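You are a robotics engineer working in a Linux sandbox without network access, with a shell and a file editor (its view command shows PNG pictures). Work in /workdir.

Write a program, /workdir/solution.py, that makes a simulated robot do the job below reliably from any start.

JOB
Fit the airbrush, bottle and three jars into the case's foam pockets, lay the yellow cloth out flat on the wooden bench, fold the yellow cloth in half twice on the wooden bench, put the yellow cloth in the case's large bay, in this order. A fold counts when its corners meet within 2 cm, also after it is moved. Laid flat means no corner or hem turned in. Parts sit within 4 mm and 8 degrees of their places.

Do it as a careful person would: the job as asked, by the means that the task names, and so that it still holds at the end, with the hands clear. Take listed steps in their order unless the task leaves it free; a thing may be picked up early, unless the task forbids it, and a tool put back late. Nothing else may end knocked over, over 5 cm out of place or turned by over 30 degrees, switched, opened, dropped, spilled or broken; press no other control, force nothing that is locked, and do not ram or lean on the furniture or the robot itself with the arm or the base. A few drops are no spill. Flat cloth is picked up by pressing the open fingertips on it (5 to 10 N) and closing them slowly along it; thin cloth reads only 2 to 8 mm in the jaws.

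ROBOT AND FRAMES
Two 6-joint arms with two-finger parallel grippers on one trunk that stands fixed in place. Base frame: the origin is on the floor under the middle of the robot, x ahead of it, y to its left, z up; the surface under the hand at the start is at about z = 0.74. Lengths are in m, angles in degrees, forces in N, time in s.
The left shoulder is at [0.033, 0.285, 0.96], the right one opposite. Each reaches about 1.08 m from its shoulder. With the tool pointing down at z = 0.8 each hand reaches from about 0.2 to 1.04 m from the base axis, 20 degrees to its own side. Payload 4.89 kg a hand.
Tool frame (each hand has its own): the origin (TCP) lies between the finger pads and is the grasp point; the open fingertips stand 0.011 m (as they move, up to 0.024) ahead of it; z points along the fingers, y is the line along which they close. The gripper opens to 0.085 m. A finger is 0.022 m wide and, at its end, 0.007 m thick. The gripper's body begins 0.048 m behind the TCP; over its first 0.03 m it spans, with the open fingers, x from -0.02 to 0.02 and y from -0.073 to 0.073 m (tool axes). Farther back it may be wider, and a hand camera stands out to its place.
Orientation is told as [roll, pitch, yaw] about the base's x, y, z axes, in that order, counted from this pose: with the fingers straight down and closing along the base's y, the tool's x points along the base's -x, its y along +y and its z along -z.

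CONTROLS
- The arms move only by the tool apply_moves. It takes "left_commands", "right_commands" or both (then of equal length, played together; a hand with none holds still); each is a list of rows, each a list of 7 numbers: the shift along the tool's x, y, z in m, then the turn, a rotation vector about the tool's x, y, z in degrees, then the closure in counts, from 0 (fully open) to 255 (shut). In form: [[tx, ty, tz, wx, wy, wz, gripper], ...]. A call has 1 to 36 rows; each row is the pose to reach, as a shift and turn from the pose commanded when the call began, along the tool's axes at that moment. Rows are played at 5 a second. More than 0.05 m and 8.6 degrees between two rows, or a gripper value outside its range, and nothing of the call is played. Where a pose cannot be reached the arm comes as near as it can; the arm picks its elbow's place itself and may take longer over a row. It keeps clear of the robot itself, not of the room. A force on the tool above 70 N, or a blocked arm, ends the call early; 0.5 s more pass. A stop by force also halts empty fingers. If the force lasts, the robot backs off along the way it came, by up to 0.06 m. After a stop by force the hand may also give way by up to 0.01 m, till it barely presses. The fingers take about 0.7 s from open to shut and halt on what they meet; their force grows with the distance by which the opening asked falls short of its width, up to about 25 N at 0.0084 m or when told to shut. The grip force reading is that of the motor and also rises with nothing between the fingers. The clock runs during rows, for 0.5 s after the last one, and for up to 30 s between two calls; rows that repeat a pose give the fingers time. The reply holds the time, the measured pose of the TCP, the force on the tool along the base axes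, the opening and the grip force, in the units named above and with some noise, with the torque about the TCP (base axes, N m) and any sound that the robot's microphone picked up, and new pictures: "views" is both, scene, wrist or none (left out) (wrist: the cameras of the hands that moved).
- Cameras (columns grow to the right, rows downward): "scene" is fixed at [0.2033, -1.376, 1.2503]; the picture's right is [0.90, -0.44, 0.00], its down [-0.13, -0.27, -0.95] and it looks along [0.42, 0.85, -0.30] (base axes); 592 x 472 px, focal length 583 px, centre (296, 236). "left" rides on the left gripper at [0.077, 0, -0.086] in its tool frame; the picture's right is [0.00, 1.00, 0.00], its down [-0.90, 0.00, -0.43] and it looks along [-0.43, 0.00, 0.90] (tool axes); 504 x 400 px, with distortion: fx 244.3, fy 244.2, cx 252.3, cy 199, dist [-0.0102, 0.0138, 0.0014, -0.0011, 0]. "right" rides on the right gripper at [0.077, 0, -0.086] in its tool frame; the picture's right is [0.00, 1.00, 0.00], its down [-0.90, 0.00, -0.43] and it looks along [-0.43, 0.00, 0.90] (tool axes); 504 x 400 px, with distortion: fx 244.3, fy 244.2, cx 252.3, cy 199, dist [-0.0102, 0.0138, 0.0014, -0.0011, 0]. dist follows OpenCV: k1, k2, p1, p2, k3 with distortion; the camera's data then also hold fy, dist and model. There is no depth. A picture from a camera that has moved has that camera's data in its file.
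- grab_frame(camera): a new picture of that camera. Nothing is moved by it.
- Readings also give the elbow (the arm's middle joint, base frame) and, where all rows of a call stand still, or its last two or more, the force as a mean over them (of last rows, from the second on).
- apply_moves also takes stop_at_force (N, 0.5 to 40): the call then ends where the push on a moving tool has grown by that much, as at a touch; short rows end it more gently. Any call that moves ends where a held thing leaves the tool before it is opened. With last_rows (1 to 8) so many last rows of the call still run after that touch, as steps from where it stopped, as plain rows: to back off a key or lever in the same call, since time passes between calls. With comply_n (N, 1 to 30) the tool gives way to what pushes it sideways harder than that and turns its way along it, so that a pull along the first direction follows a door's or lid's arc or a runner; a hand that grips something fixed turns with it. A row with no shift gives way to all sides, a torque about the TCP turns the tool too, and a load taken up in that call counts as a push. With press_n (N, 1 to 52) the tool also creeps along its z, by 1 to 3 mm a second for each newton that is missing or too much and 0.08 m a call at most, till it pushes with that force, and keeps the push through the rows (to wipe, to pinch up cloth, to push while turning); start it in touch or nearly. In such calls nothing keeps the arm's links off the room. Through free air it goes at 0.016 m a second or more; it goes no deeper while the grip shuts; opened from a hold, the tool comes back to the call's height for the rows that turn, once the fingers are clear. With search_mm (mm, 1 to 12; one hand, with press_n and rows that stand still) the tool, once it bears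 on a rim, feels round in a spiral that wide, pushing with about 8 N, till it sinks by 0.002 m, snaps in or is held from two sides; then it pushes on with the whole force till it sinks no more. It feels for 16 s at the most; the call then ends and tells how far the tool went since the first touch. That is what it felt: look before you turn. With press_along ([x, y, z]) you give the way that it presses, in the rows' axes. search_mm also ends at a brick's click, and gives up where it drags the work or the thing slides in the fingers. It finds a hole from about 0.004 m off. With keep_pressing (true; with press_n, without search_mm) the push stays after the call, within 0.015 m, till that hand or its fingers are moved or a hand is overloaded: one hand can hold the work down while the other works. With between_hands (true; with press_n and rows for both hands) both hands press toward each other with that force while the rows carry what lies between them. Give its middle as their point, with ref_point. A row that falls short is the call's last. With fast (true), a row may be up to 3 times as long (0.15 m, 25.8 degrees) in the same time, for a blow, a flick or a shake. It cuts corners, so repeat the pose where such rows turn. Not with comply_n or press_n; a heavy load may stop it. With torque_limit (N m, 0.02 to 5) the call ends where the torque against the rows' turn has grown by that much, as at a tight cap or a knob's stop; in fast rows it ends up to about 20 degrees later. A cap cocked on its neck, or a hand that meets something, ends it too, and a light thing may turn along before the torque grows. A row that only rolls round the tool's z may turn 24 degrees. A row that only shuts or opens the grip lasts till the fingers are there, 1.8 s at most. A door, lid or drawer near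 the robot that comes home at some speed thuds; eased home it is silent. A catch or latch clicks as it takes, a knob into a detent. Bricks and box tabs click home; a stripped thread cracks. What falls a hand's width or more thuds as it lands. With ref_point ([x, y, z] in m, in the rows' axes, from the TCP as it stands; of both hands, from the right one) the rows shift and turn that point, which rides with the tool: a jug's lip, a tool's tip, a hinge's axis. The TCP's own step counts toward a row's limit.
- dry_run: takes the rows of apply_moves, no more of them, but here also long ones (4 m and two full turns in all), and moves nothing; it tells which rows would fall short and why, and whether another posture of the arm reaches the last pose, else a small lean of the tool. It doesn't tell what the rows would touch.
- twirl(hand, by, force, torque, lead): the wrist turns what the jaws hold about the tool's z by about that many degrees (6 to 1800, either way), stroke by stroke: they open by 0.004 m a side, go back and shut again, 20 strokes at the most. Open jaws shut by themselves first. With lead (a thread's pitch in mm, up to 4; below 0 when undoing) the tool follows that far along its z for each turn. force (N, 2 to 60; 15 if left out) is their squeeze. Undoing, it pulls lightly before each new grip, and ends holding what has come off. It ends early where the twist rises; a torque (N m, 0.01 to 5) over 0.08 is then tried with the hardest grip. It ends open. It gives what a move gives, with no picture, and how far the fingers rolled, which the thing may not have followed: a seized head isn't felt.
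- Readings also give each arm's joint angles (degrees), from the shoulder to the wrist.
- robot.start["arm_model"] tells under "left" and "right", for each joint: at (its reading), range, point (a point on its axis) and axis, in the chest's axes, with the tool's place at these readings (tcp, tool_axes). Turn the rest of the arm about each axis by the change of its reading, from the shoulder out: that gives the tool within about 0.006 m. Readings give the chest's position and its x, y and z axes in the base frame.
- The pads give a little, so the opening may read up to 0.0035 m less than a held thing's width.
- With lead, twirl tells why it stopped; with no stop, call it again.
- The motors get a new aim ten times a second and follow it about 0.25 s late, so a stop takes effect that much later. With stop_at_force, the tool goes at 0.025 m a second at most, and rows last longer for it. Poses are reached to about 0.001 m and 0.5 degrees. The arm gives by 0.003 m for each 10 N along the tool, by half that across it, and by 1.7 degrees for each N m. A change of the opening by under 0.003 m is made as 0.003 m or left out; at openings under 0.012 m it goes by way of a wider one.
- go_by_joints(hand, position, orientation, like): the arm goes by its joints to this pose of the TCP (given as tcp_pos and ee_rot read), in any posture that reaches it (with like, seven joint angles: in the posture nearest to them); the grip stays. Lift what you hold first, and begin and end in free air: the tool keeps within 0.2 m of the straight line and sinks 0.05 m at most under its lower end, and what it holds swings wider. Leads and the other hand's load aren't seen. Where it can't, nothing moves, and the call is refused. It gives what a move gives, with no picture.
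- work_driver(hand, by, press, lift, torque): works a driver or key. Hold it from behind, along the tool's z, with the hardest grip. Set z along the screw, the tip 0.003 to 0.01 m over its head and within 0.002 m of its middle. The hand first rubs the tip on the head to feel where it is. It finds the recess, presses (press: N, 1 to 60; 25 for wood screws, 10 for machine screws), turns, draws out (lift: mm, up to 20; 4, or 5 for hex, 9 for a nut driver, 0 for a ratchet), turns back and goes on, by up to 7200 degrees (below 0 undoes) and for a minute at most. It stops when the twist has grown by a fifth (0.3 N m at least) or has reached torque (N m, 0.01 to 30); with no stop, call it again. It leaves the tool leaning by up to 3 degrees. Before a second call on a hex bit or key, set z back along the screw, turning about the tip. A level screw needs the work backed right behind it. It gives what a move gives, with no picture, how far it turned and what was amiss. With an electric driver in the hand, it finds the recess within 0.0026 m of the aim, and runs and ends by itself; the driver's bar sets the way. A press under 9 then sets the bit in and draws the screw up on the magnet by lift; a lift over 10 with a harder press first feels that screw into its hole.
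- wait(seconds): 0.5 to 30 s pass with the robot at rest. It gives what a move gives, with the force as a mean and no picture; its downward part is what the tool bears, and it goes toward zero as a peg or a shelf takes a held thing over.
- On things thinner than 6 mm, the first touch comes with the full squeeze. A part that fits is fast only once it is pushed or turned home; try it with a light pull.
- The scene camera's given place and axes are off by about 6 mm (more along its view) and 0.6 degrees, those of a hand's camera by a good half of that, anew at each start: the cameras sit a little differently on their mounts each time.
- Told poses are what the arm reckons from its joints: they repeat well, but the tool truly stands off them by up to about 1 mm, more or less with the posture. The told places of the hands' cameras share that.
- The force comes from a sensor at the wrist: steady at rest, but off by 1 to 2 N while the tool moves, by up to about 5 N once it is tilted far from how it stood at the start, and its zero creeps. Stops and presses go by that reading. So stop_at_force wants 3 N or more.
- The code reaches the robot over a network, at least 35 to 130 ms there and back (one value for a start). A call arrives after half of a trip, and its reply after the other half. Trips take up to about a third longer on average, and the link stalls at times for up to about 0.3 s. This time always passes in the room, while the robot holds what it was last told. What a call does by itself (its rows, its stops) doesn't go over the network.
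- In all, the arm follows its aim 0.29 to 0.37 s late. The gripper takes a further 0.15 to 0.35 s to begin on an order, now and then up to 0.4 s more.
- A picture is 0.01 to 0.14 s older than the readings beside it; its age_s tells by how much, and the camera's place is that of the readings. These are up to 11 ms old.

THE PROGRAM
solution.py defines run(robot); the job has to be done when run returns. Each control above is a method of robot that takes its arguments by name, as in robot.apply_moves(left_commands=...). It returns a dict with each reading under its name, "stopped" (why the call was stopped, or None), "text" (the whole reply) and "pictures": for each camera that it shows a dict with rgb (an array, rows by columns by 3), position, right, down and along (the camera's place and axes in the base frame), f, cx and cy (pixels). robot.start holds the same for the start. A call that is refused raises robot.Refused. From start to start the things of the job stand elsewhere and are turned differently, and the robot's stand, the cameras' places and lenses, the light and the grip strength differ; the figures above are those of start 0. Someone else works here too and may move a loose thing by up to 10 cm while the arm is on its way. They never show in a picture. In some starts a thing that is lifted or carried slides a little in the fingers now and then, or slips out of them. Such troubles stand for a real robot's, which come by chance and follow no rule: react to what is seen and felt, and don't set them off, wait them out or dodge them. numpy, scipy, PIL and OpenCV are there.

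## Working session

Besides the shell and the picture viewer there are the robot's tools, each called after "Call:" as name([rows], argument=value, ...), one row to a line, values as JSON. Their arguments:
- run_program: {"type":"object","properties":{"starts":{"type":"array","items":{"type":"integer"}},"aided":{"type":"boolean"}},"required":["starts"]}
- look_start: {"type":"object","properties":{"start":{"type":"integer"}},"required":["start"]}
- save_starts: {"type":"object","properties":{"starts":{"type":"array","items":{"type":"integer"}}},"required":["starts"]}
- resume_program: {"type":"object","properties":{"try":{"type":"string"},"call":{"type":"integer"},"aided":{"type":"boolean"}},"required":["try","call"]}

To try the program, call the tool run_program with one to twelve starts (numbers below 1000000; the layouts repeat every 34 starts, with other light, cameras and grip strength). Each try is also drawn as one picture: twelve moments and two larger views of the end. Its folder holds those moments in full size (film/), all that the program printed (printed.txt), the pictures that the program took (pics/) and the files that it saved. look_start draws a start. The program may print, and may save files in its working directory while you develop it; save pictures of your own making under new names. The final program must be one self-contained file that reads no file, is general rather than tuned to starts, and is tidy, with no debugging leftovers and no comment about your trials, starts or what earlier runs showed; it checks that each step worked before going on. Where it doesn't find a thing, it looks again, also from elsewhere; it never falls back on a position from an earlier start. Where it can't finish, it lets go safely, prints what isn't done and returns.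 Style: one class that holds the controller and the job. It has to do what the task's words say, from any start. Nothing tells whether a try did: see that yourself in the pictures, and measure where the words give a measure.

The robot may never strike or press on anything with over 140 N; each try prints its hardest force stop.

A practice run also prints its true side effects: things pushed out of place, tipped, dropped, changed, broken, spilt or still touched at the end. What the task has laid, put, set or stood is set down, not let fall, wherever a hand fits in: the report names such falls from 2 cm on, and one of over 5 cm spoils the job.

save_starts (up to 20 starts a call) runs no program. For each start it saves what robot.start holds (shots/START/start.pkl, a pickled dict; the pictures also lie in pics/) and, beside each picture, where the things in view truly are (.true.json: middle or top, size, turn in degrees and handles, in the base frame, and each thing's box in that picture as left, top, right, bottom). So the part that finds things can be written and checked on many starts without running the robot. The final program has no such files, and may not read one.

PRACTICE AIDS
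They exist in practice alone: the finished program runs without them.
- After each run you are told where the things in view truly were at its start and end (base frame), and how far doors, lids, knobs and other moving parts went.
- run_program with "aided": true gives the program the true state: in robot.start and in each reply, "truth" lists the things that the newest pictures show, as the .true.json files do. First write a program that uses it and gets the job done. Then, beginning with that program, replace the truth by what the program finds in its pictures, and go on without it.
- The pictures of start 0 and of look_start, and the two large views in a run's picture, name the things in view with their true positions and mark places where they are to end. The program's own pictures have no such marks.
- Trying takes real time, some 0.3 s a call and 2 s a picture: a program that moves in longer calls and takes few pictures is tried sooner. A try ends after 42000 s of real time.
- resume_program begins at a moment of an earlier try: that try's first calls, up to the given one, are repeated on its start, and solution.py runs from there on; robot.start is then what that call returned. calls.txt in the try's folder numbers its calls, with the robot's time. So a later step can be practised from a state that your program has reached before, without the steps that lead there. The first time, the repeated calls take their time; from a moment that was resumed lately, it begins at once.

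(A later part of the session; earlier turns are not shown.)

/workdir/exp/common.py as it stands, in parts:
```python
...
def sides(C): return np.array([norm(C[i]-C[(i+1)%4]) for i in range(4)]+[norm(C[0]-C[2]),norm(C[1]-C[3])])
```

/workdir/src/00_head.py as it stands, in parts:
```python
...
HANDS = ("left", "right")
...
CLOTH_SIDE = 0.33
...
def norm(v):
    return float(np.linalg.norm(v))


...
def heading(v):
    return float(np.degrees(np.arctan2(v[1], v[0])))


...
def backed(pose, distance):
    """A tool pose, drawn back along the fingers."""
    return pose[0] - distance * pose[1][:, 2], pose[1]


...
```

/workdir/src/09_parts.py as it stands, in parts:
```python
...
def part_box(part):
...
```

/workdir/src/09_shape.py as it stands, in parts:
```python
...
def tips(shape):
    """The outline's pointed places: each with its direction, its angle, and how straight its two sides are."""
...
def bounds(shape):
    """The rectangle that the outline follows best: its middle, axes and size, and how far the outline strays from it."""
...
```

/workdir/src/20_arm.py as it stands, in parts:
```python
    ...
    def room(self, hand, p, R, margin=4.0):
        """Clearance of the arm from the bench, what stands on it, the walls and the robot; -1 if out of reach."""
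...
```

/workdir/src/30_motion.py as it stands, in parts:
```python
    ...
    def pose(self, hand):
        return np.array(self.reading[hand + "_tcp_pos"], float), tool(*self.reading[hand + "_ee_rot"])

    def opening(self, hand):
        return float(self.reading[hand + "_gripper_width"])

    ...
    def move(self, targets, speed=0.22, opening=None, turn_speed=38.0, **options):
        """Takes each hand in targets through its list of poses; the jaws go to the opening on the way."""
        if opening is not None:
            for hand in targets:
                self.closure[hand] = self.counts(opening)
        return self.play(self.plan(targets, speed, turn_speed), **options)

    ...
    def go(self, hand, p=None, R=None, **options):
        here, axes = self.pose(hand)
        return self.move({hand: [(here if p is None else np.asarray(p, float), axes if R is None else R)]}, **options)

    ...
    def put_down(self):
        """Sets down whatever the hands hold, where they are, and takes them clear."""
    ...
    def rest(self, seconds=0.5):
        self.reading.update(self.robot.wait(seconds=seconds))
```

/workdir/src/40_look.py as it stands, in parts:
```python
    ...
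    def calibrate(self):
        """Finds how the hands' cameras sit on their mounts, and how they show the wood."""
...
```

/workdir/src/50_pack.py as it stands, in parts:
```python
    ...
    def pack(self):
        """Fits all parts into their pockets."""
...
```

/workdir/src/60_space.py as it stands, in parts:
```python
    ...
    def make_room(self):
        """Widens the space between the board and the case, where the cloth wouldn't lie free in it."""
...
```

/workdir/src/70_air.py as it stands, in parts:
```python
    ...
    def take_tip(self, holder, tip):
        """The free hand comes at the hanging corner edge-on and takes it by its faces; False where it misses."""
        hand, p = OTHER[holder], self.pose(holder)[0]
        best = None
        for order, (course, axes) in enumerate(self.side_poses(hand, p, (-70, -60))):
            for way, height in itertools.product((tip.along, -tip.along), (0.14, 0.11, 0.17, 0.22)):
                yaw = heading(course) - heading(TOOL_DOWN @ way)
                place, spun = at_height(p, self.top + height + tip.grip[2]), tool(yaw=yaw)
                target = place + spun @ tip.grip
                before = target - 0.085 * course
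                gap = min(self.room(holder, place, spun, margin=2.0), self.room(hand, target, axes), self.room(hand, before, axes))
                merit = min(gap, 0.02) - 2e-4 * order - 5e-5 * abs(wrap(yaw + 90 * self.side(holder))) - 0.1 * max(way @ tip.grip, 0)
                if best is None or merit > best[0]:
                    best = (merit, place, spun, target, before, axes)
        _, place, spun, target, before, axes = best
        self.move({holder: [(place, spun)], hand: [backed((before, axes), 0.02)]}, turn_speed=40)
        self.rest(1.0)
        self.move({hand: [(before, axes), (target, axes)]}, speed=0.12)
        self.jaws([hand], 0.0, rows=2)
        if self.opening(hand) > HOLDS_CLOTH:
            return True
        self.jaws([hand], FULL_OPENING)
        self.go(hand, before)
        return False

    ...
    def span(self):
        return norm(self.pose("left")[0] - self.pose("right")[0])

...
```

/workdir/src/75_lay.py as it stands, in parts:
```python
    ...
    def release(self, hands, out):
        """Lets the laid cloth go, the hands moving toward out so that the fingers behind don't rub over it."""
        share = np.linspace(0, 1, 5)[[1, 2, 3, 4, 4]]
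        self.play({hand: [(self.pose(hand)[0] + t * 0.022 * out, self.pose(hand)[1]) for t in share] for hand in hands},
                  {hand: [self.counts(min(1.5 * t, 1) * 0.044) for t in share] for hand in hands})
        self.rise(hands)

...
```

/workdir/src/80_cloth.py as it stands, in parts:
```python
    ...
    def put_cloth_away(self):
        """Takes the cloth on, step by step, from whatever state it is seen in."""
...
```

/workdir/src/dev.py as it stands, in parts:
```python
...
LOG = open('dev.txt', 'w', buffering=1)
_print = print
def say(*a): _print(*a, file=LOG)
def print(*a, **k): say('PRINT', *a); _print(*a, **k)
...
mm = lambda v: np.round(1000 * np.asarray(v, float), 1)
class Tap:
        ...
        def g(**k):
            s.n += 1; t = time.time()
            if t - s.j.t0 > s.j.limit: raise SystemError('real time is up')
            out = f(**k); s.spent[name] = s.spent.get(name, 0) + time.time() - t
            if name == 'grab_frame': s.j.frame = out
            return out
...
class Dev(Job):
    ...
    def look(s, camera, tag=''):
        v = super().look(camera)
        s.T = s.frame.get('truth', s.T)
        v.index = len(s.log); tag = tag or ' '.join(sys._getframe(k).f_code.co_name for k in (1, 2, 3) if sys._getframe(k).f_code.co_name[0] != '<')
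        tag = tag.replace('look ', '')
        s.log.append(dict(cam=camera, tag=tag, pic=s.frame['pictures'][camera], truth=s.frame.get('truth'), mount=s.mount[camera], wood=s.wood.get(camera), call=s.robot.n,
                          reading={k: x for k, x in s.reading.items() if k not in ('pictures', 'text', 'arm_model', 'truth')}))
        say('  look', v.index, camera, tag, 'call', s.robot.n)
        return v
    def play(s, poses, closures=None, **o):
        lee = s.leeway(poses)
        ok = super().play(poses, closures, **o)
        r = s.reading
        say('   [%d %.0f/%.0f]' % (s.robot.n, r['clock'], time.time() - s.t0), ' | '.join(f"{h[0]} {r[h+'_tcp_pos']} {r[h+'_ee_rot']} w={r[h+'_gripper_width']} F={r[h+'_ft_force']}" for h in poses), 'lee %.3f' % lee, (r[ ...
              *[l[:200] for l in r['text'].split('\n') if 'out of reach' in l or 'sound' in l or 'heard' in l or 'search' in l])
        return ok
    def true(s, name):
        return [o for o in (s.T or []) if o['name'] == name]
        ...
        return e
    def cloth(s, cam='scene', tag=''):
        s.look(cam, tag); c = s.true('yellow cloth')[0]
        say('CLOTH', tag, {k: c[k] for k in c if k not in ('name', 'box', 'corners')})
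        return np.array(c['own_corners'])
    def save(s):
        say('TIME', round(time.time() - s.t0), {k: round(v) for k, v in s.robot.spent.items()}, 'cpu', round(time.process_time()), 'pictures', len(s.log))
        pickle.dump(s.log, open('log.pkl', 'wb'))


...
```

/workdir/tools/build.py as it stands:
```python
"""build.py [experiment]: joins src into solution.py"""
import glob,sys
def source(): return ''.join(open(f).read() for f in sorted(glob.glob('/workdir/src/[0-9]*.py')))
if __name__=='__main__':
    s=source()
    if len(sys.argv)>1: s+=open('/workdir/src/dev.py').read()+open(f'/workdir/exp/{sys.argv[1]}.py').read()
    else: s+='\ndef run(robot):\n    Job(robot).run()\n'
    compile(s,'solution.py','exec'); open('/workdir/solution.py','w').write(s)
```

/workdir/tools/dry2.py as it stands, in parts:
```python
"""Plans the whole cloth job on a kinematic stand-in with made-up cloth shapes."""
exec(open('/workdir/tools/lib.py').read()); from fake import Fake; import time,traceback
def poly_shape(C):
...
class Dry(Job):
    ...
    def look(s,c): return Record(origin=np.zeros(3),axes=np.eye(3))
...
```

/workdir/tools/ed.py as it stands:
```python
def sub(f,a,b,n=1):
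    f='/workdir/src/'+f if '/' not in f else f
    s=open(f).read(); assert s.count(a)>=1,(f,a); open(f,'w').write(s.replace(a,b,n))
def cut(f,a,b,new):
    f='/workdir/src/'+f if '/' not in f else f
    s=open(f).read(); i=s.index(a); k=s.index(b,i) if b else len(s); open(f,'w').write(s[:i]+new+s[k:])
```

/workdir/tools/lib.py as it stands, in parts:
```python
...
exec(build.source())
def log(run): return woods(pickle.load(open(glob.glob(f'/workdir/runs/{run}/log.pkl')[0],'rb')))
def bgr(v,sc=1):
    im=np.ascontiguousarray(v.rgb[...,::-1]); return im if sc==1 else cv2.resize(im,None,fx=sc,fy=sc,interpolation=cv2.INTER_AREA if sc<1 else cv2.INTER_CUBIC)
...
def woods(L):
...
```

```bash
cd /workdir; cat src/05_camera.py src/06_colour.py src/08_things.py
```

```text
def project(view, points):
    """Pixels of points given in the base frame."""
    q = (np.asarray(points, float) - view.origin) @ view.axes
    depth = np.maximum(q[..., 2], 1e-3)
    x, y = np.clip(q[..., 0] / depth, -3, 3), np.clip(q[..., 1] / depth, -3, 3)
    k1, k2, p1, p2, k3 = view.dist
    r2 = x * x + y * y
    gain = 1 + r2 * (k1 + r2 * (k2 + r2 * k3))
    return np.stack([view.fx * (x * gain + 2 * p1 * x * y + p2 * (r2 + 2 * x * x)) + view.cx,
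                     view.fy * (y * gain + p1 * (r2 + 2 * y * y) + 2 * p2 * x * y) + view.cy], axis=-1)


def rays(view, pixels):
    """Unit directions, in the base frame, that pixels look along."""
    pixels = np.asarray(pixels, float)
    matrix = np.array([[view.fx, 0, view.cx], [0, view.fy, view.cy], [0, 0, 1]])
    flat = cv2.undistortPoints(pixels.reshape(-1, 1, 2), matrix, view.dist).reshape(-1, 2)
    d = np.c_[flat, np.ones(len(flat))] @ view.axes.T
    return (d / np.linalg.norm(d, axis=1, keepdims=True)).reshape(pixels.shape[:-1] + (3,))


def on_plane(view, pixels, z):
    d = rays(view, pixels)
    return view.origin + d * ((z - view.origin[2]) / np.minimum(d[..., 2:], -1e-3))


def meet(origins, directions):
    """The point nearest to several rays, and its mean distance from them."""
    across = [np.eye(3) - np.outer(d, d) for d in directions]
    point = np.linalg.lstsq(np.vstack(across), np.concatenate([a @ o for a, o in zip(across, origins)]), rcond=None)[0]
    return point, float(np.mean([norm(a @ (point - o)) for a, o in zip(across, origins)]))


def as_view(picture):
    axes = np.column_stack([picture["right"], picture["down"], picture["along"]])
    return Record(rgb=np.ascontiguousarray(picture["rgb"]), origin=np.array(picture["position"], float),
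                  axes=Rotation.from_matrix(axes).as_matrix(), fx=picture["f"], fy=picture.get("fy", picture["f"]),
                  cx=picture["cx"], cy=picture["cy"], dist=np.array(picture.get("dist", np.zeros(5)), float),
                  seen=np.ones(picture["rgb"].shape[:2], bool))


def tints(view):
    """A view's red and blue tints and its brightness."""
    soft = cv2.GaussianBlur(view.rgb.astype(np.float32), (0, 0), 0.8) + 2
    return np.log(soft[..., 0] / soft[..., 1]), np.log(soft[..., 2] / soft[..., 1]), soft[..., 1]


def wood_colour(views, top):
    """The commonest colour in the middle of the bench, as one camera's views show it."""
    points = np.mgrid[0.47:1.0:0.005, -0.35:0.52:0.005, top:top + 1].reshape(3, -1).T
    found = []
    for view in views:
        pixels = project(view, points)
        found.append(np.column_stack([sample(image, pixels[sample(view.seen, pixels) > 0.99]) for image in tints(view)]))
    found = np.vstack(found)
    found = found[found[:, 2] > 0.6 * np.percentile(found[:, 2], 85)]
    like = lambda colour: (np.abs(found[:, :2] - colour[:2]) < [0.06, 0.1]).all(axis=1)
    return np.median(found[max(map(like, found[::1 + len(found) // 60]), key=np.sum)], axis=0)


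def add_colours(view, wood):
    """Gives a view its brightness and its red and blue tints, all counted from those of the wood."""
    red, blue, light = tints(view)
    view.red, view.blue = red - wood[0], blue - wood[1]
    woody = tinted(view, "wood") > 0.7
    view.exposure = float(np.median(light[woody])) if woody.sum() > 5000 else wood[2]
    view.light = light / view.exposure
    return view


def tinted(view, name):
    """How well each pixel has a tint, from 0 to 1."""
    red, blue, red_spread, blue_spread = {
        "wood": (0, 0, 0.08, 0.15), "grey": (-0.14, 0.27, 0.12, 0.17), "blue": (-0.7, 0.73, 0.38, 0.32),
        "red": (1.3, 0.05, 0.75, 0.4), "orange": (0.48, -0.5, 0.27, 0.42), "case": (-0.3, 0.47, 0.16, 0.16),
        "teal": (-0.62, 0.3, 0.33, 0.15)}[name]
    return np.exp(-(((view.red - red) / red_spread) ** 2 + ((view.blue - blue) / blue_spread) ** 2) ** 2)


def hide(view, bodies):
    """Marks what convex bodies, each given by its corners, cover in a view."""
    cover = np.zeros(view.seen.shape, np.uint8)
    for corners in bodies:
        if np.min((corners - view.origin) @ view.axes[:, 2]) > 0.01:
            cv2.fillConvexPoly(cover, cv2.convexHull(np.clip(project(view, corners), -3000, 3000).astype(np.int32)), 1)
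    view.seen &= cover == 0


def gripper_bodies(opening):
    """The gripper as convex bodies in tool axes, a little larger than it is."""
    half, ahead = max(opening, 0) / 2, finger_reach(opening)
    block = lambda x, ys, zs: np.array(list(itertools.product((-x, x), ys, zs)))
    pad = block(0.0125, (half - 0.0015, half + 0.0145), (ahead - 0.04, ahead + 0.0015))
    link = np.vstack([block(0.021, (half + 0.002, half + 0.034), (ahead - 0.05, ahead - 0.042)), block(0.021, (0.004, 0.05), (-0.068,))])
    palm = np.vstack([block(0.013, (-0.016, 0.016), (-0.048,)), block(0.03, (-0.03, 0.03), (-0.066,))])
    return [palm] + [body * [1, side, 1] for body in (pad, link) for side in (1, -1)]


def finger_points(opening):
    """Points spread over the fingers and their links, in tool axes."""
    sections = [(0, 0.011, 0.007), (0.012, 0.011, 0.009), (0.025, 0.011, 0.013), (0.036, 0.011, 0.016), (0.046, 0.019, 0.03), (0.06, 0.019, 0.033)]
    return np.array([(x, side * (opening / 2 + y), finger_reach(opening) - back) for back, wide, thick in sections
                     for x in (-wide, 0, wide) for y in (0, thick / 2, thick) for side in (1, -1)])


def disc(radius):
    return cv2.getStructuringElement(cv2.MORPH_ELLIPSE, (2 * radius + 1, 2 * radius + 1))


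def opened(mask, radius):
    return cv2.morphologyEx(mask.astype(np.uint8), cv2.MORPH_OPEN, disc(radius)) > 0


def closed(mask, radius):
    return cv2.morphologyEx(mask.astype(np.uint8), cv2.MORPH_CLOSE, disc(radius)) > 0


def grown(mask, radius):
    return cv2.dilate(mask.astype(np.uint8), disc(radius)) > 0


def patches(mask, least):
    """The mask's connected patches of at least so many pixels, the largest first."""
    count, labels, stats, _ = cv2.connectedComponentsWithStats(mask.astype(np.uint8))
    order = sorted(range(1, count), key=lambda k: -stats[k, cv2.CC_STAT_AREA])
    return [labels == k for k in order if stats[k, cv2.CC_STAT_AREA] >= least]


def sample(image, pixels, outside=0.0):
    """The image's values at pixel positions of any shape."""
    pixels = np.asarray(pixels)
    return ndimage.map_coordinates(np.asarray(image, np.float32), [pixels[..., 1], pixels[..., 0]], order=1, cval=outside)


def yellow(view):
    """Mask of the yellow cloth."""
    hue = (view.red > -0.2) & (view.red < 0.1 - 0.2 * view.blue) & (view.red < 0.26)
    sure = opened(hue & (view.blue < -0.45) & (view.light > 0.25), 2)
    likely = opened(hue & (view.blue < -0.24) & (view.light > 0.06), 1)
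    mask = np.zeros_like(likely)
    for patch in patches(likely, 40):
        if (patch & sure).sum() > 0.1 * patch.sum():
            mask |= patch
    return ndimage.binary_fill_holes(closed(mask, 3))


def from_above(views, mark, z, grid):
    """The mean, over the views, of what mark gives for each pixel, on a level grid; NaN where none of them sees it."""
    points = grid + z * UP
    total, weights = 0.0, 0.0
    for view in views:
        pixels, line = project(view, points), points - view.origin
        weight = (sample(view.seen, pixels) > 0.99) * (line @ view.axes[:, 2] > 0.02) * (line[..., 2] ** 2 / (line ** 2).sum(axis=-1)) ** 3
        total, weights = total + weight * sample(mark(view), pixels), weights + weight
    return np.where(weights > 0.01, total / np.maximum(weights, 1e-6), np.nan)


def best_match(maps, stencils, yaws, grid):
    """Where and how turned stencils, functions of level points, fit maps on a grid best; also the fit, up to 1."""
    offsets = np.stack(np.mgrid[-60:61, -60:61], axis=-1) * MAP_STEP
    best = (-np.inf,)
    for yaw in yaws:
        kernels = [stencil(*(offsets @ turn(UP, yaw)[:2, :2]).T).T.astype(np.float32) for stencil in stencils]
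        score = sum(cv2.filter2D(np.nan_to_num(m).astype(np.float32), -1, k, borderType=cv2.BORDER_CONSTANT) for m, k in zip(maps, kernels))
        fit = score.max() / sum(np.maximum(k, 0).sum() for k in kernels)
        if fit > best[0]:
            best = (fit, grid[np.unravel_index(score.argmax(), score.shape)], yaw)
    return best


def within(x, y, size, margin=0.0):
    return (np.abs(x) < size[0] / 2 + margin) & (np.abs(y) < size[1] / 2 + margin)


def framed(size):
    """A stencil that is 1 on a rectangle and -1 on a frame round it."""
    return lambda x, y: 2.0 * within(x, y, size) - within(x, y, size, 0.02)


def find_bench(views, top):
    grid = np.stack(np.mgrid[0:1.5:MAP_STEP, -0.9:1.0:MAP_STEP, 0:1], axis=-1)[:, :, 0]
    wood = np.nan_to_num(from_above(views, lambda view: tinted(view, "wood") - 0.3, top, grid))
    score = cv2.blur(wood, tuple(int(side / MAP_STEP) for side in BENCH_SIZE[::-1]), borderType=cv2.BORDER_CONSTANT)
    middle, half = grid[np.unravel_index(score.argmax(), score.shape)], np.array(BENCH_SIZE) / 2
    bench = Record(near=middle[0] - half[0], far=middle[0] + half[0], right=middle[1] - half[1], left=middle[1] + half[1])
    bench.grid = np.stack(np.mgrid[bench.near:bench.far:MAP_STEP, bench.right:bench.left:MAP_STEP, 0:1], axis=-1)[:, :, 0]
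    return bench


def find_board(views, top, grid):
    grey = from_above(views, lambda view: tinted(view, "grey") * (view.light > 0.42) - 0.5 * tinted(view, "wood"), top + 0.008, grid)
    fit, middle, yaw = best_match([grey], [framed(BOARD_SIZE)], range(0, 180, 3), grid)
    return box_at(middle, yaw, BOARD_SIZE, top + BOARD_SIZE[2]) if fit > 0.35 else None


def find_heap(views, mark, top, height, grid):
    """A box round the largest patch of one colour."""
    found = patches(closed(np.nan_to_num(from_above(views, mark, top + 0.02, grid)) > 0.4, 2), 150)
    if not found:
        return None
    middle, size, yaw = cv2.minAreaRect((1000 * grid[found[0]][:, :2]).astype(np.float32))
    return box_at(np.array(middle) / 1000, yaw, np.array(size) / 1000, top + height, 0.0004 * min(size))


def spot_case(views, top, grid):
    """The case's place and turn to a centimetre and a few degrees, or None."""
    dull = lambda view: np.maximum(tinted(view, "case"), tinted(view, "grey")) * (view.light < 0.68)
    maps = [from_above(views, lambda view: np.maximum(dull(view), tinted(view, "orange")) - 0.5 * tinted(view, "wood"), top + 0.024, grid),
            from_above(views, lambda view: tinted(view, "case") - tinted(view, "grey") - tinted(view, "orange"), top + 0.02, grid)]
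    halves = lambda x, y: 0.5 * within(x, y, CASE_SIZE) * np.sign(y - BAY_MIDDLE[1] + BAY_SIZE[1] / 2)
    fit, middle, yaw = best_match(maps, [framed(CASE_SIZE), halves], range(0, 360, 4), grid)
    return np.array([middle[0], middle[1], yaw]) if fit > 0.3 else None


def case_boxes(frame):
    """The case's floor, foam and walls."""
    wide, long, high = CASE_SIZE
    split = BAY_MIDDLE[1] - BAY_SIZE[1] / 2
    pieces = [(0, 0, wide, long, BAY_MIDDLE[2]), (0, (split - long / 2) / 2, wide, split + long / 2, FOAM_TOP)]
    pieces += [(0, y, wide, 0.004, high) for y in (0.002 - long / 2, split - 0.002, long / 2 - 0.002)]
    pieces += [(x, 0, 0.004, long, high) for x in (0.002 - wide / 2, wide / 2 - 0.002)]
    p, R = frame
    return [box_at(p + R @ [x, y, 0], heading(R[:, 0]), size, p[2] + top) for x, y, *size, top in pieces]


def case_outline(eye):
    """The edges, seen from the eye, where the case meets the bench and the foam meets the pockets' floors."""
    corners = np.array([(-1, -1), (1, -1), (1, 1), (-1, 1)]) * CASE_SIZE[:2] / 2
    circles = [[(x, y) + radius * toward(-a)[:2] / 0.994 for a in range(0, 360, 15)] for x, y, radius in ROUND_POCKETS]
    points, ways = [], []
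    for loop, step, low, high in [(corners, 0.008, 0, CASE_SIZE[2])] + [(p, 0.004, POCKET_FLOOR, FOAM_TOP) for p in circles + [AIRBRUSH_POCKET]]:
        loop = np.c_[loop, np.zeros(len(loop))]
        p, w = along_lines(np.stack([loop, np.roll(loop, -1, axis=0)], axis=1), step)
        p[:, 2] = np.where(((eye - p) * np.cross(w, UP)).sum(axis=1) > 0, low, high)
        points.append(p)
        ways.append(w)
    return np.vstack(points), np.vstack(ways)


def fit_case(views, top, guess, reaches):
    """The case's place and turn, to under a millimetre, and the share of its edges in view that were found."""
    frame = lambda x: (np.array([x[0], x[1], top]), turn(UP, x[2]))
    p, R = frame(guess)
    outlines = [case_outline(R.T @ (view.origin - p)) for view in views]
    images = [np.where(view.seen, cv2.GaussianBlur(view.rgb[..., 0] - view.rgb[..., 2].astype(np.float32), (0, 0), 0.6), np.nan) for view in views]

    def model(x):
        p, R = frame(x)
        return [(view, image, p + points @ R.T, ways @ R.T) for view, image, (points, ways) in zip(views, images, outlines)]

    fit = fit_edges(model, guess, [0.01, 0.01, 4], reaches, faint=4)
    in_view = sum((sample(view.seen, project(view, points)) > 0.99).sum() for view, _, points, _ in model(fit.numbers))
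    return fit.numbers, fit.hits.sum() / (in_view + 20)
```

```bash
cd /workdir; cat > /tmp/e.py <<'EOF'
exec(open('/workdir/tools/ed.py').read())
sub('src/70_air.py','''                gap = min(self.room(holder, place, spun, margin=2.0), self.room(hand, target, axes), self.room(hand, before, axes))
''','''                gap = min(self.room(holder, place, spun, margin=2.0), self.room(hand, target, axes), self.room(hand, before, axes, margin=6.0))
''')
sub('src/70_air.py','''        self.move({holder: [(place, spun)], hand: [backed((before, axes), 0.02)]}, turn_speed=40)
        self.rest(1.0)
        self.move({hand: [(before, axes), (target, axes)]}, speed=0.12)
''','''        self.move({holder: [(place, spun)], hand: [(before, axes)]}, turn_speed=40)
        self.rest(1.0)
        self.go(hand, target, axes, speed=0.12)
''')
sub('src/70_air.py','before = target - 0.085 * course','before = target - 0.095 * course')
sub('src/dev.py','''        s.log.append(dict(cam=camera, tag=tag, pic=s.frame['pictures'][camera], truth=s.frame.get('truth'), mount=s.mount[camera], wood=s.wood.get(camera), call=s.robot.n,
                          reading={k: x for k, x in s.reading.items() if k not in ('pictures', 'text', 'arm_model', 'truth')}))
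''','''        pic = {k: x for k, x in s.frame['pictures'][camera].items() if k != 'rgb'}
        e = dict(cam=camera, tag=tag, pic=pic, truth=s.frame.get('truth'), mount=s.mount[camera], wood=s.wood.get(camera), call=s.robot.n,
                 reading={k: x for k, x in s.reading.items() if k not in ('pictures', 'text', 'arm_model', 'truth')})
        s.log.append(tag); pickle.dump(e, PK); PK.flush()
''')
sub('src/dev.py',"_print = print","PK = open('log2.pkl', 'wb')\n_print = print")
sub('src/dev.py',"        pickle.dump(s.log, open('log.pkl', 'wb'))\n","        import resource; say('MEM', resource.getrusage(0).ru_maxrss // 1000)\n")
sub('src/dev.py',"""F={r[h+'_ft_force']}" for h in poses)""","""F={r[h+'_ft_force']}" + (f" T={r[h+'_torque']}" if 'press_n' in o else '') for h in poses), sys._getframe(1).f_code.co_name, sys._getframe(2).f_code.co_name""")
sub('src/dev.py','''    def cloth(s, cam''','''    def corners(s):
        c = s.true('yellow cloth')
        return np.array(c[0]['own_corners']) if c and 'own_corners' in c[0] else None
    def state(s):
        """true measures: sides, diagonals, pair gaps, spread"""
        C = s.corners()
        if C is None: return None
        d = lambda i, k: norm(C[i] - C[k]); sides = np.array([d(i, (i + 1) % 4) for i in range(4)]); diag = np.array([d(0, 2), d(1, 3)])
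        pairs = min(sides[[0, 2]], sides[[1, 3]], key=max)
        return Record(C=C, sides=sides, diag=diag, pairs=pairs, spread=max(*sides, *diag), open=s.true('yellow cloth')[0].get('lies_open'))
    def tell(s, tag):
        t = s.state()
        if t: say('TRUE', tag, 'open', t.open, 'sides', mm(t.sides).round(), 'diag', mm(t.diag).round(), 'z', mm(t.C[:, 2] - .74).round())
    def near(s, hands):
        C = s.corners()
        if C is None: return ''
        out = []
        for h in hands:
            p, R = s.pose(h); k = int(np.linalg.norm(C - p, axis=1).argmin()); out.append(f'{h[0]} c{k} {mm((C[k] - p) @ R).round()} w={mm(s.opening(h))}')
        return ' | '.join(out)
    def see_cloth(s, *a, **k):
        sh = super().see_cloth(*a, **k); b = bounds(sh)
        say('SHAPE', len(s.log) - 1, 'area %.2f sure %.2f' % (sh.area / CLOTH_SIDE ** 2, sh.sure.mean()), 'size', mm(b.size), 'ex %.1f lack %.1f' % (1000 * b.excess, 1000 * b.lack), 'blunt', mm(b.blunt),
            'tips', [(round(t.angle), round(1000 * t.flaw)) for t in tips(sh)])
        s.tell('seen'); return sh
    def find_tip(s, holder):
        t = super().find_tip(holder); C = s.corners(); p, R = s.pose(holder)
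        say('TIP', holder, 'len %.3f miss %.3f' % (t.length, t.miss), 'grip', mm(t.grip).round(), 'along %.0f' % heading(t.along), *(['true', mm((C[C[:, 2].argmin()] - p) @ R).round(), s.near([holder])] if C is not None else [])); return t
    def take_tip(s, holder, tip):
        ok = super().take_tip(holder, tip); s.look('scene', 'took'); say('TOOKTIP', ok, s.near(HANDS)); return ok
    def stretch(s):
        super().stretch(); s.look('scene', 'stretched'); say('STRETCH %.3f' % s.span(), s.near(HANDS))
    def pinch(s, grips, opening, force=8, drift=0.0):
        ok = super().pinch(grips, opening, force, drift); s.look('scene', 'pinched')
        say('PINCH', sys._getframe(1).f_code.co_name, ok, [(h[0], mm(g[0][:2]).round().tolist(), round(heading(g[1][:, 1]))) for h, g in grips.items()], s.near(grips)); return ok
    def drag(s, lay):
        say('DRAG', sys._getframe(1).f_code.co_name, list(lay.hold), 'end', lay.end[:2], 'out %.0f swing %.0f lean %d gap %.3f' % (lay.out, lay.swing, lay.lean, getattr(lay, 'gap', 0)))
        super().drag(lay); s.look('scene', 'dragged'); s.tell('dragged')
    def carry_to(s, goals):
        ok = super().carry_to(goals)
        if sys._getframe(1).f_code.co_name == 'drag': s.look('scene', 'hanging'); s.tell('hanging')
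        return ok
    def push(s, name, away):
        m = s.boxes[name].middle; super().push(name, away); say('PUSH', name, mm(s.boxes[name].middle - m))
    def cloth(s, cam''')
sub('tools/lib.py','''def log(run): return woods(pickle.load(open(glob.glob(f'/workdir/runs/{run}/log.pkl')[0],'rb')))
''','''class Pic(dict):
    def __missing__(s,k):
        if k!='rgb': raise KeyError(k)
        return np.ascontiguousarray(cv2.imread(s['file'])[...,::-1])
def log(run):
    d=f'/workdir/runs/{run}'
    if os.path.exists(d+'/log.pkl'): return woods(pickle.load(open(d+'/log.pkl','rb')))
    f=open(d+'/log2.pkl','rb'); L=[]
    try:
        while 1: L.append(pickle.load(f))
    except EOFError: pass
    files=sorted((x for x in glob.glob(d+'/pics/*.png') if not os.path.basename(x).startswith('000_')),key=lambda x:int(os.path.basename(x).split('_')[0]))
    for e,x in zip(L,files): e['pic']=Pic(e['pic'],file=x); assert e['cam'] in os.path.basename(x)
    L=L[:len(files)]
    W={e['cam']:e['wood'] for e in L if e['wood'] is not None}
    for e in L:
        if e['wood'] is None: e['wood']=W.get(e['cam'])
    return L
''')
EOF
python3 /tmp/e.py
cat > exp/c6.py <<'EOF'
import traceback
_neat = neat
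def neat(shape, folds, lays):
    seen, t = _neat(shape, folds, lays), JOB.state()
    good = bool(t) and [np.abs(t.sides - .33).max() < .009 and np.abs(t.diag - .4667).max() < .016, t.pairs.max() < .025, t.spread < .04][folds]
    say('NEAT', folds, lays, 'seen', seen, 'true', good)
    return seen or good
def experiment(j):
    global JOB; JOB = j; j.limit = 5700
    n = int(os.getcwd().split('start')[-1]); V = STARTS.index(n) if n in STARTS else 0
    if V % 3 == 2: j.fold_hands = lambda spines: (False,) if spines else (True,)
    def variant(k):
        say('VARIANT', k)
        for name in ('stow_pinch', 'stow_release'): j.__dict__.pop(name, None)
        if k % 4 == 1: j.stow_release = lambda hand, out, opening: j.release([hand], out)
        if k % 4 == 2: j.stow_pinch = lambda box, i, way: (box.middle + (box.size[i] / 2 - 0.016) * way, 0.05, -0.025 * way, box.size[i] - 0.045)
        if k % 4 == 3: j.stow_pinch = lambda box, i, way: (box.middle + (box.size[i] / 2 - 0.012 - 0.018) * way, 0.036, 0.0, box.size[i] - 0.012 - 0.036)
    stow = j.stow
    def keep(shape, spines): j.spines = stow(shape, spines); return j.spines
    j.stow = keep
    variant(V)
    j.calibrate()
    try: j.pack()
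    except Trouble as t:
        print('pack failed', t); j.put_down()
        for k, part in enumerate(j.parts): j.boxes[f'part{k}'] = part_box(part)
    print('packed', round(j.reading['clock']), round(time.time() - j.t0))
    for k in range(4):
        try:
            if k == 0: j.make_room()
            j.put_cloth_away(); break
        except SystemError: raise
        except Exception: say(traceback.format_exc()); print('bug'); j.put_down()
    t = j.state(); print('stowed', round(j.reading['clock']), round(time.time() - j.t0), t and mm(t.spread))
    for k in range(1, 4):
        if j.state().spread > .035 or time.time() - j.t0 > j.limit - 500: break
        variant(V + k); j.spines = stow(j.see_cloth(), j.spines); j.see_cloth(); print('again', mm(j.state().spread))
STARTS = [1, 3, 4, 5, 6, 7, 9, 10, 11, 12, 14, 15]
EOF
python3 tools/build.py c6 && (python3 tools/dry2.py $(seq 0 11) > /tmp/a.txt & python3 tools/dry2.py $(seq 12 23) > /tmp/b.txt; wait; cat /tmp/a.txt /tmp/b.txt | cut -c1-330)
```

```text
0 280 cpu 13 open2:10/10 41 | spre2:-180/-62L 20 | spre2:-180/0L 20 | spre2:-10/-10 27 | fold2:-90/-80 82 | fold2:-180/0 89 | stow1:159/-21 0 []
1 312 cpu 15 push board 0.038 | push case 0.038 | open2:150/-30 40 | spre2:-80/2L 25 | spre2:10/-0 21 | spre2:-180/-10L 16 | fold2:-90/0 77 | fold2:-180/0 79 | stow1:185/5 0 [(['shift', 'push', 'push'], -0.008), (['shift', 'push', 'push'], -0.008), (['rise', 'push', 'push'], -0.006), (['spread', '<genexpr>', 'lay_again'], -0.007
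2 279 cpu 15 open2:0/0 62 | spre2:-180/-52 16 | spre2:-180/0 15 | spre2:-20/-20 38 | fold2:-90/-70 81 | fold2:-180/0 87 | stow1:-176/4 0 [(['find_tip', 'find_diagonal', 'open_out'], -1.0)]
3 280 cpu 14 open2:20/20 42 | spre2:-180/-72L 4 | spre2:170/-10L 8 | spre2:-20/-10 26 | fold2:90/-70 42 | fold2:0/0 81 | stow1:-14/-14 0 [(['open_out', 'put_cloth_away', '<module>'], -0.005)]
4 277 cpu 15 open2:-10/-10 40 | spre2:-180/-42L 35 | spre2:-180/0L 34 | spre2:0/0 38 | fold2:90/0 41 | fold2:-180/0 82 | stow1:176/-4 0 []
5 314 cpu 15 push board 0.038 | push case 0.038 | open2:-180/0 42 | spre2:-10/42 19 | spre2:-10/-0 22 | spre2:170/-0L 12 | fold2:90/10 43 | fold2:0/0 80 | stow1:25/25 0 []
6 280 cpu 15 open2:0/0 41 | spre2:-180/-52L 48 | spre2:-180/0L 39 | spre2:0/0 48 | fold2:-90/0 84 | fold2:-180/0 84 | stow1:177/-3 0 []
7 296 cpu 15 push board 0.038 | open2:0/0 45 | spre2:-180/-52L 21 | spre2:-180/0L 12 | spre2:0/0 23 | fold2:90/0 45 | fold2:-180/0 82 | stow1:175/-5 0 [(['open_out', 'put_cloth_away', '<module>'], 0.002), (['spread', '<genexpr>', 'open_out'], -1.0), (['carry_to', 'spread', '<genexpr>'], -1.0)]
8 309 cpu 17 push board 0.038 | push case 0.038 | open2:-10/-10 48 | spre2:-180/-42 -3 | spre2:-20/70 10 | spre2:150/-100L 4 | fold2:90/30 41 | fold2:0/0 41 | stow1:11/11 0 [(['shift', 'push', 'push'], -0.008), (['shift', 'push', 'push'], -0.008), (['rise', 'push', 'push'], -0.006), (['find_tip', 'find_diagonal', 'open_out'], -1
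9 312 cpu 16 push board 0.038 | push case 0.038 | open2:150/-30 46 | spre2:-20/62 16 | spre2:-10/10 15 | spre2:-180/10L 15 | fold2:90/0 46 | fold2:-180/0 84 | stow1:179/-1 0 [(['shift', 'push', 'push'], -0.008), (['shift', 'push', 'push'], -0.008), (['rise', 'push', 'push'], -0.006)]
10 296 cpu 15 push board 0.038 | open2:0/0 40 | spre2:-180/-52L 25 | spre2:-180/-0L 27 | spre2:0/0 29 | fold2:90/0 50 | fold2:-180/0 82 | stow1:168/-12 0 []
11 291 cpu 15 push board 0.038 | open2:-20/-20 34 | spre2:-170/-22 6 | spre2:-170/0 12 | spre2:-30/-40 21 | fold2:90/30 43 | fold2:0/0 80 | stow1:15/15 0 []
12 276 cpu 14 open2:0/0 41 | spre2:-180/-52L 48 | spre2:-180/0L 51 | spre2:0/0 51 | fold2:-90/0 60 | fold2:-180/0 87 | stow1:-158/22 0 []
13 282 cpu 15 open2:0/0 55 | spre2:-180/-52L 58 | spre2:-180/0L 58 | spre2:0/0 60 | fold2:90/0 48 | fold2:0/0 81 | stow1:74/74 0 []
14 294 cpu 16 push board 0.038 | open2:-180/0 41 | spre2:0/52 17 | spre2:0/0 17 | spre2:-180/0 17 | fold2:-90/0 79 | fold2:-180/0 81 | stow1:-161/19 0 []
15 280 cpu 15 open2:-10/-10 41 | spre2:-180/-42 43 | spre2:-180/0L 44 | spre2:0/0 43 | fold2:-90/0 83 | fold2:-180/0 77 | stow1:93/-87 0 []
16 294 cpu 15 push board 0.038 | open2:0/0 42 | spre2:-180/-52L 21 | spre2:-180/0L 20 | spre2:0/0 22 | fold2:-90/0 84 | fold2:-180/0 80 | stow1:177/-3 0 [(['open_out', 'put_cloth_away', '<module>'], 0.002)]
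17 280 cpu 15 open2:-10/-10 44 | spre2:-180/-42 27 | spre2:-180/0 27 | spre2:0/0 28 | fold2:90/0 42 | fold2:-180/0 86 | stow1:-165/15 0 [(['take_tip', 'find_diagonal', 'open_out'], -0.001)]
18 300 cpu 15 push board 0.038 | open2:-180/0 44 | spre2:-80/-28L 24 | spre2:10/-0 20 | spre2:-180/-10L 12 | fold2:90/0 42 | fold2:0/0 80 | stow1:8/8 0 [(['take_tip', 'find_diagonal', 'open_out'], -0.005)]
19 281 cpu 15 open2:-180/0 42 | spre2:0/52 28 | spre2:0/0 28 | spre2:-180/0 27 | fold2:-90/0 78 | fold2:-180/0 86 | stow1:173/-7 0 []
20 295 cpu 15 push board 0.038 | open2:-180/0 42 | spre2:0/52 18 | spre2:0/0 18 | spre2:-180/0L 18 | fold2:-90/0 63 | fold2:-180/0 80 | stow1:-167/13 0 []
21 320 cpu 15 push board 0.038 | push case 0.038 | open2:-10/-10 44 | spre2:160/-62L 7 | spre2:160/-0L 5 | spre2:-20/0 9 | fold2:-90/-70 42 | fold2:0/0 41 | stow1:10/10 0 [(['shift', 'push', 'push'], -0.008), (['shift', 'push', 'push'], -0.007), (['rise', 'push', 'push'], -0.006)]
22 283 cpu 15 open2:-10/-10 47 | spre2:170/-52L 29 | spre2:170/0L 32 | spre2:-10/-0 41 | fold2:90/10 44 | fold2:0/0 81 | stow1:351/-9 0 [(['take_tip', 'find_diagonal', 'open_out'], -0.005), (['fold', 'put_cloth_away', '<module>'], -1.0), (['carry_to', 'drag', 'drag'], -1.0)]
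23 298 cpu 15 push board 0.038 | open2:-80/-80 43 | spre2:-180/28L 23 | spre2:-180/0 21 | spre2:0/0 24 | fold2:90/0 44 | fold2:-180/0 80 | stow1:178/-2 0 []
```

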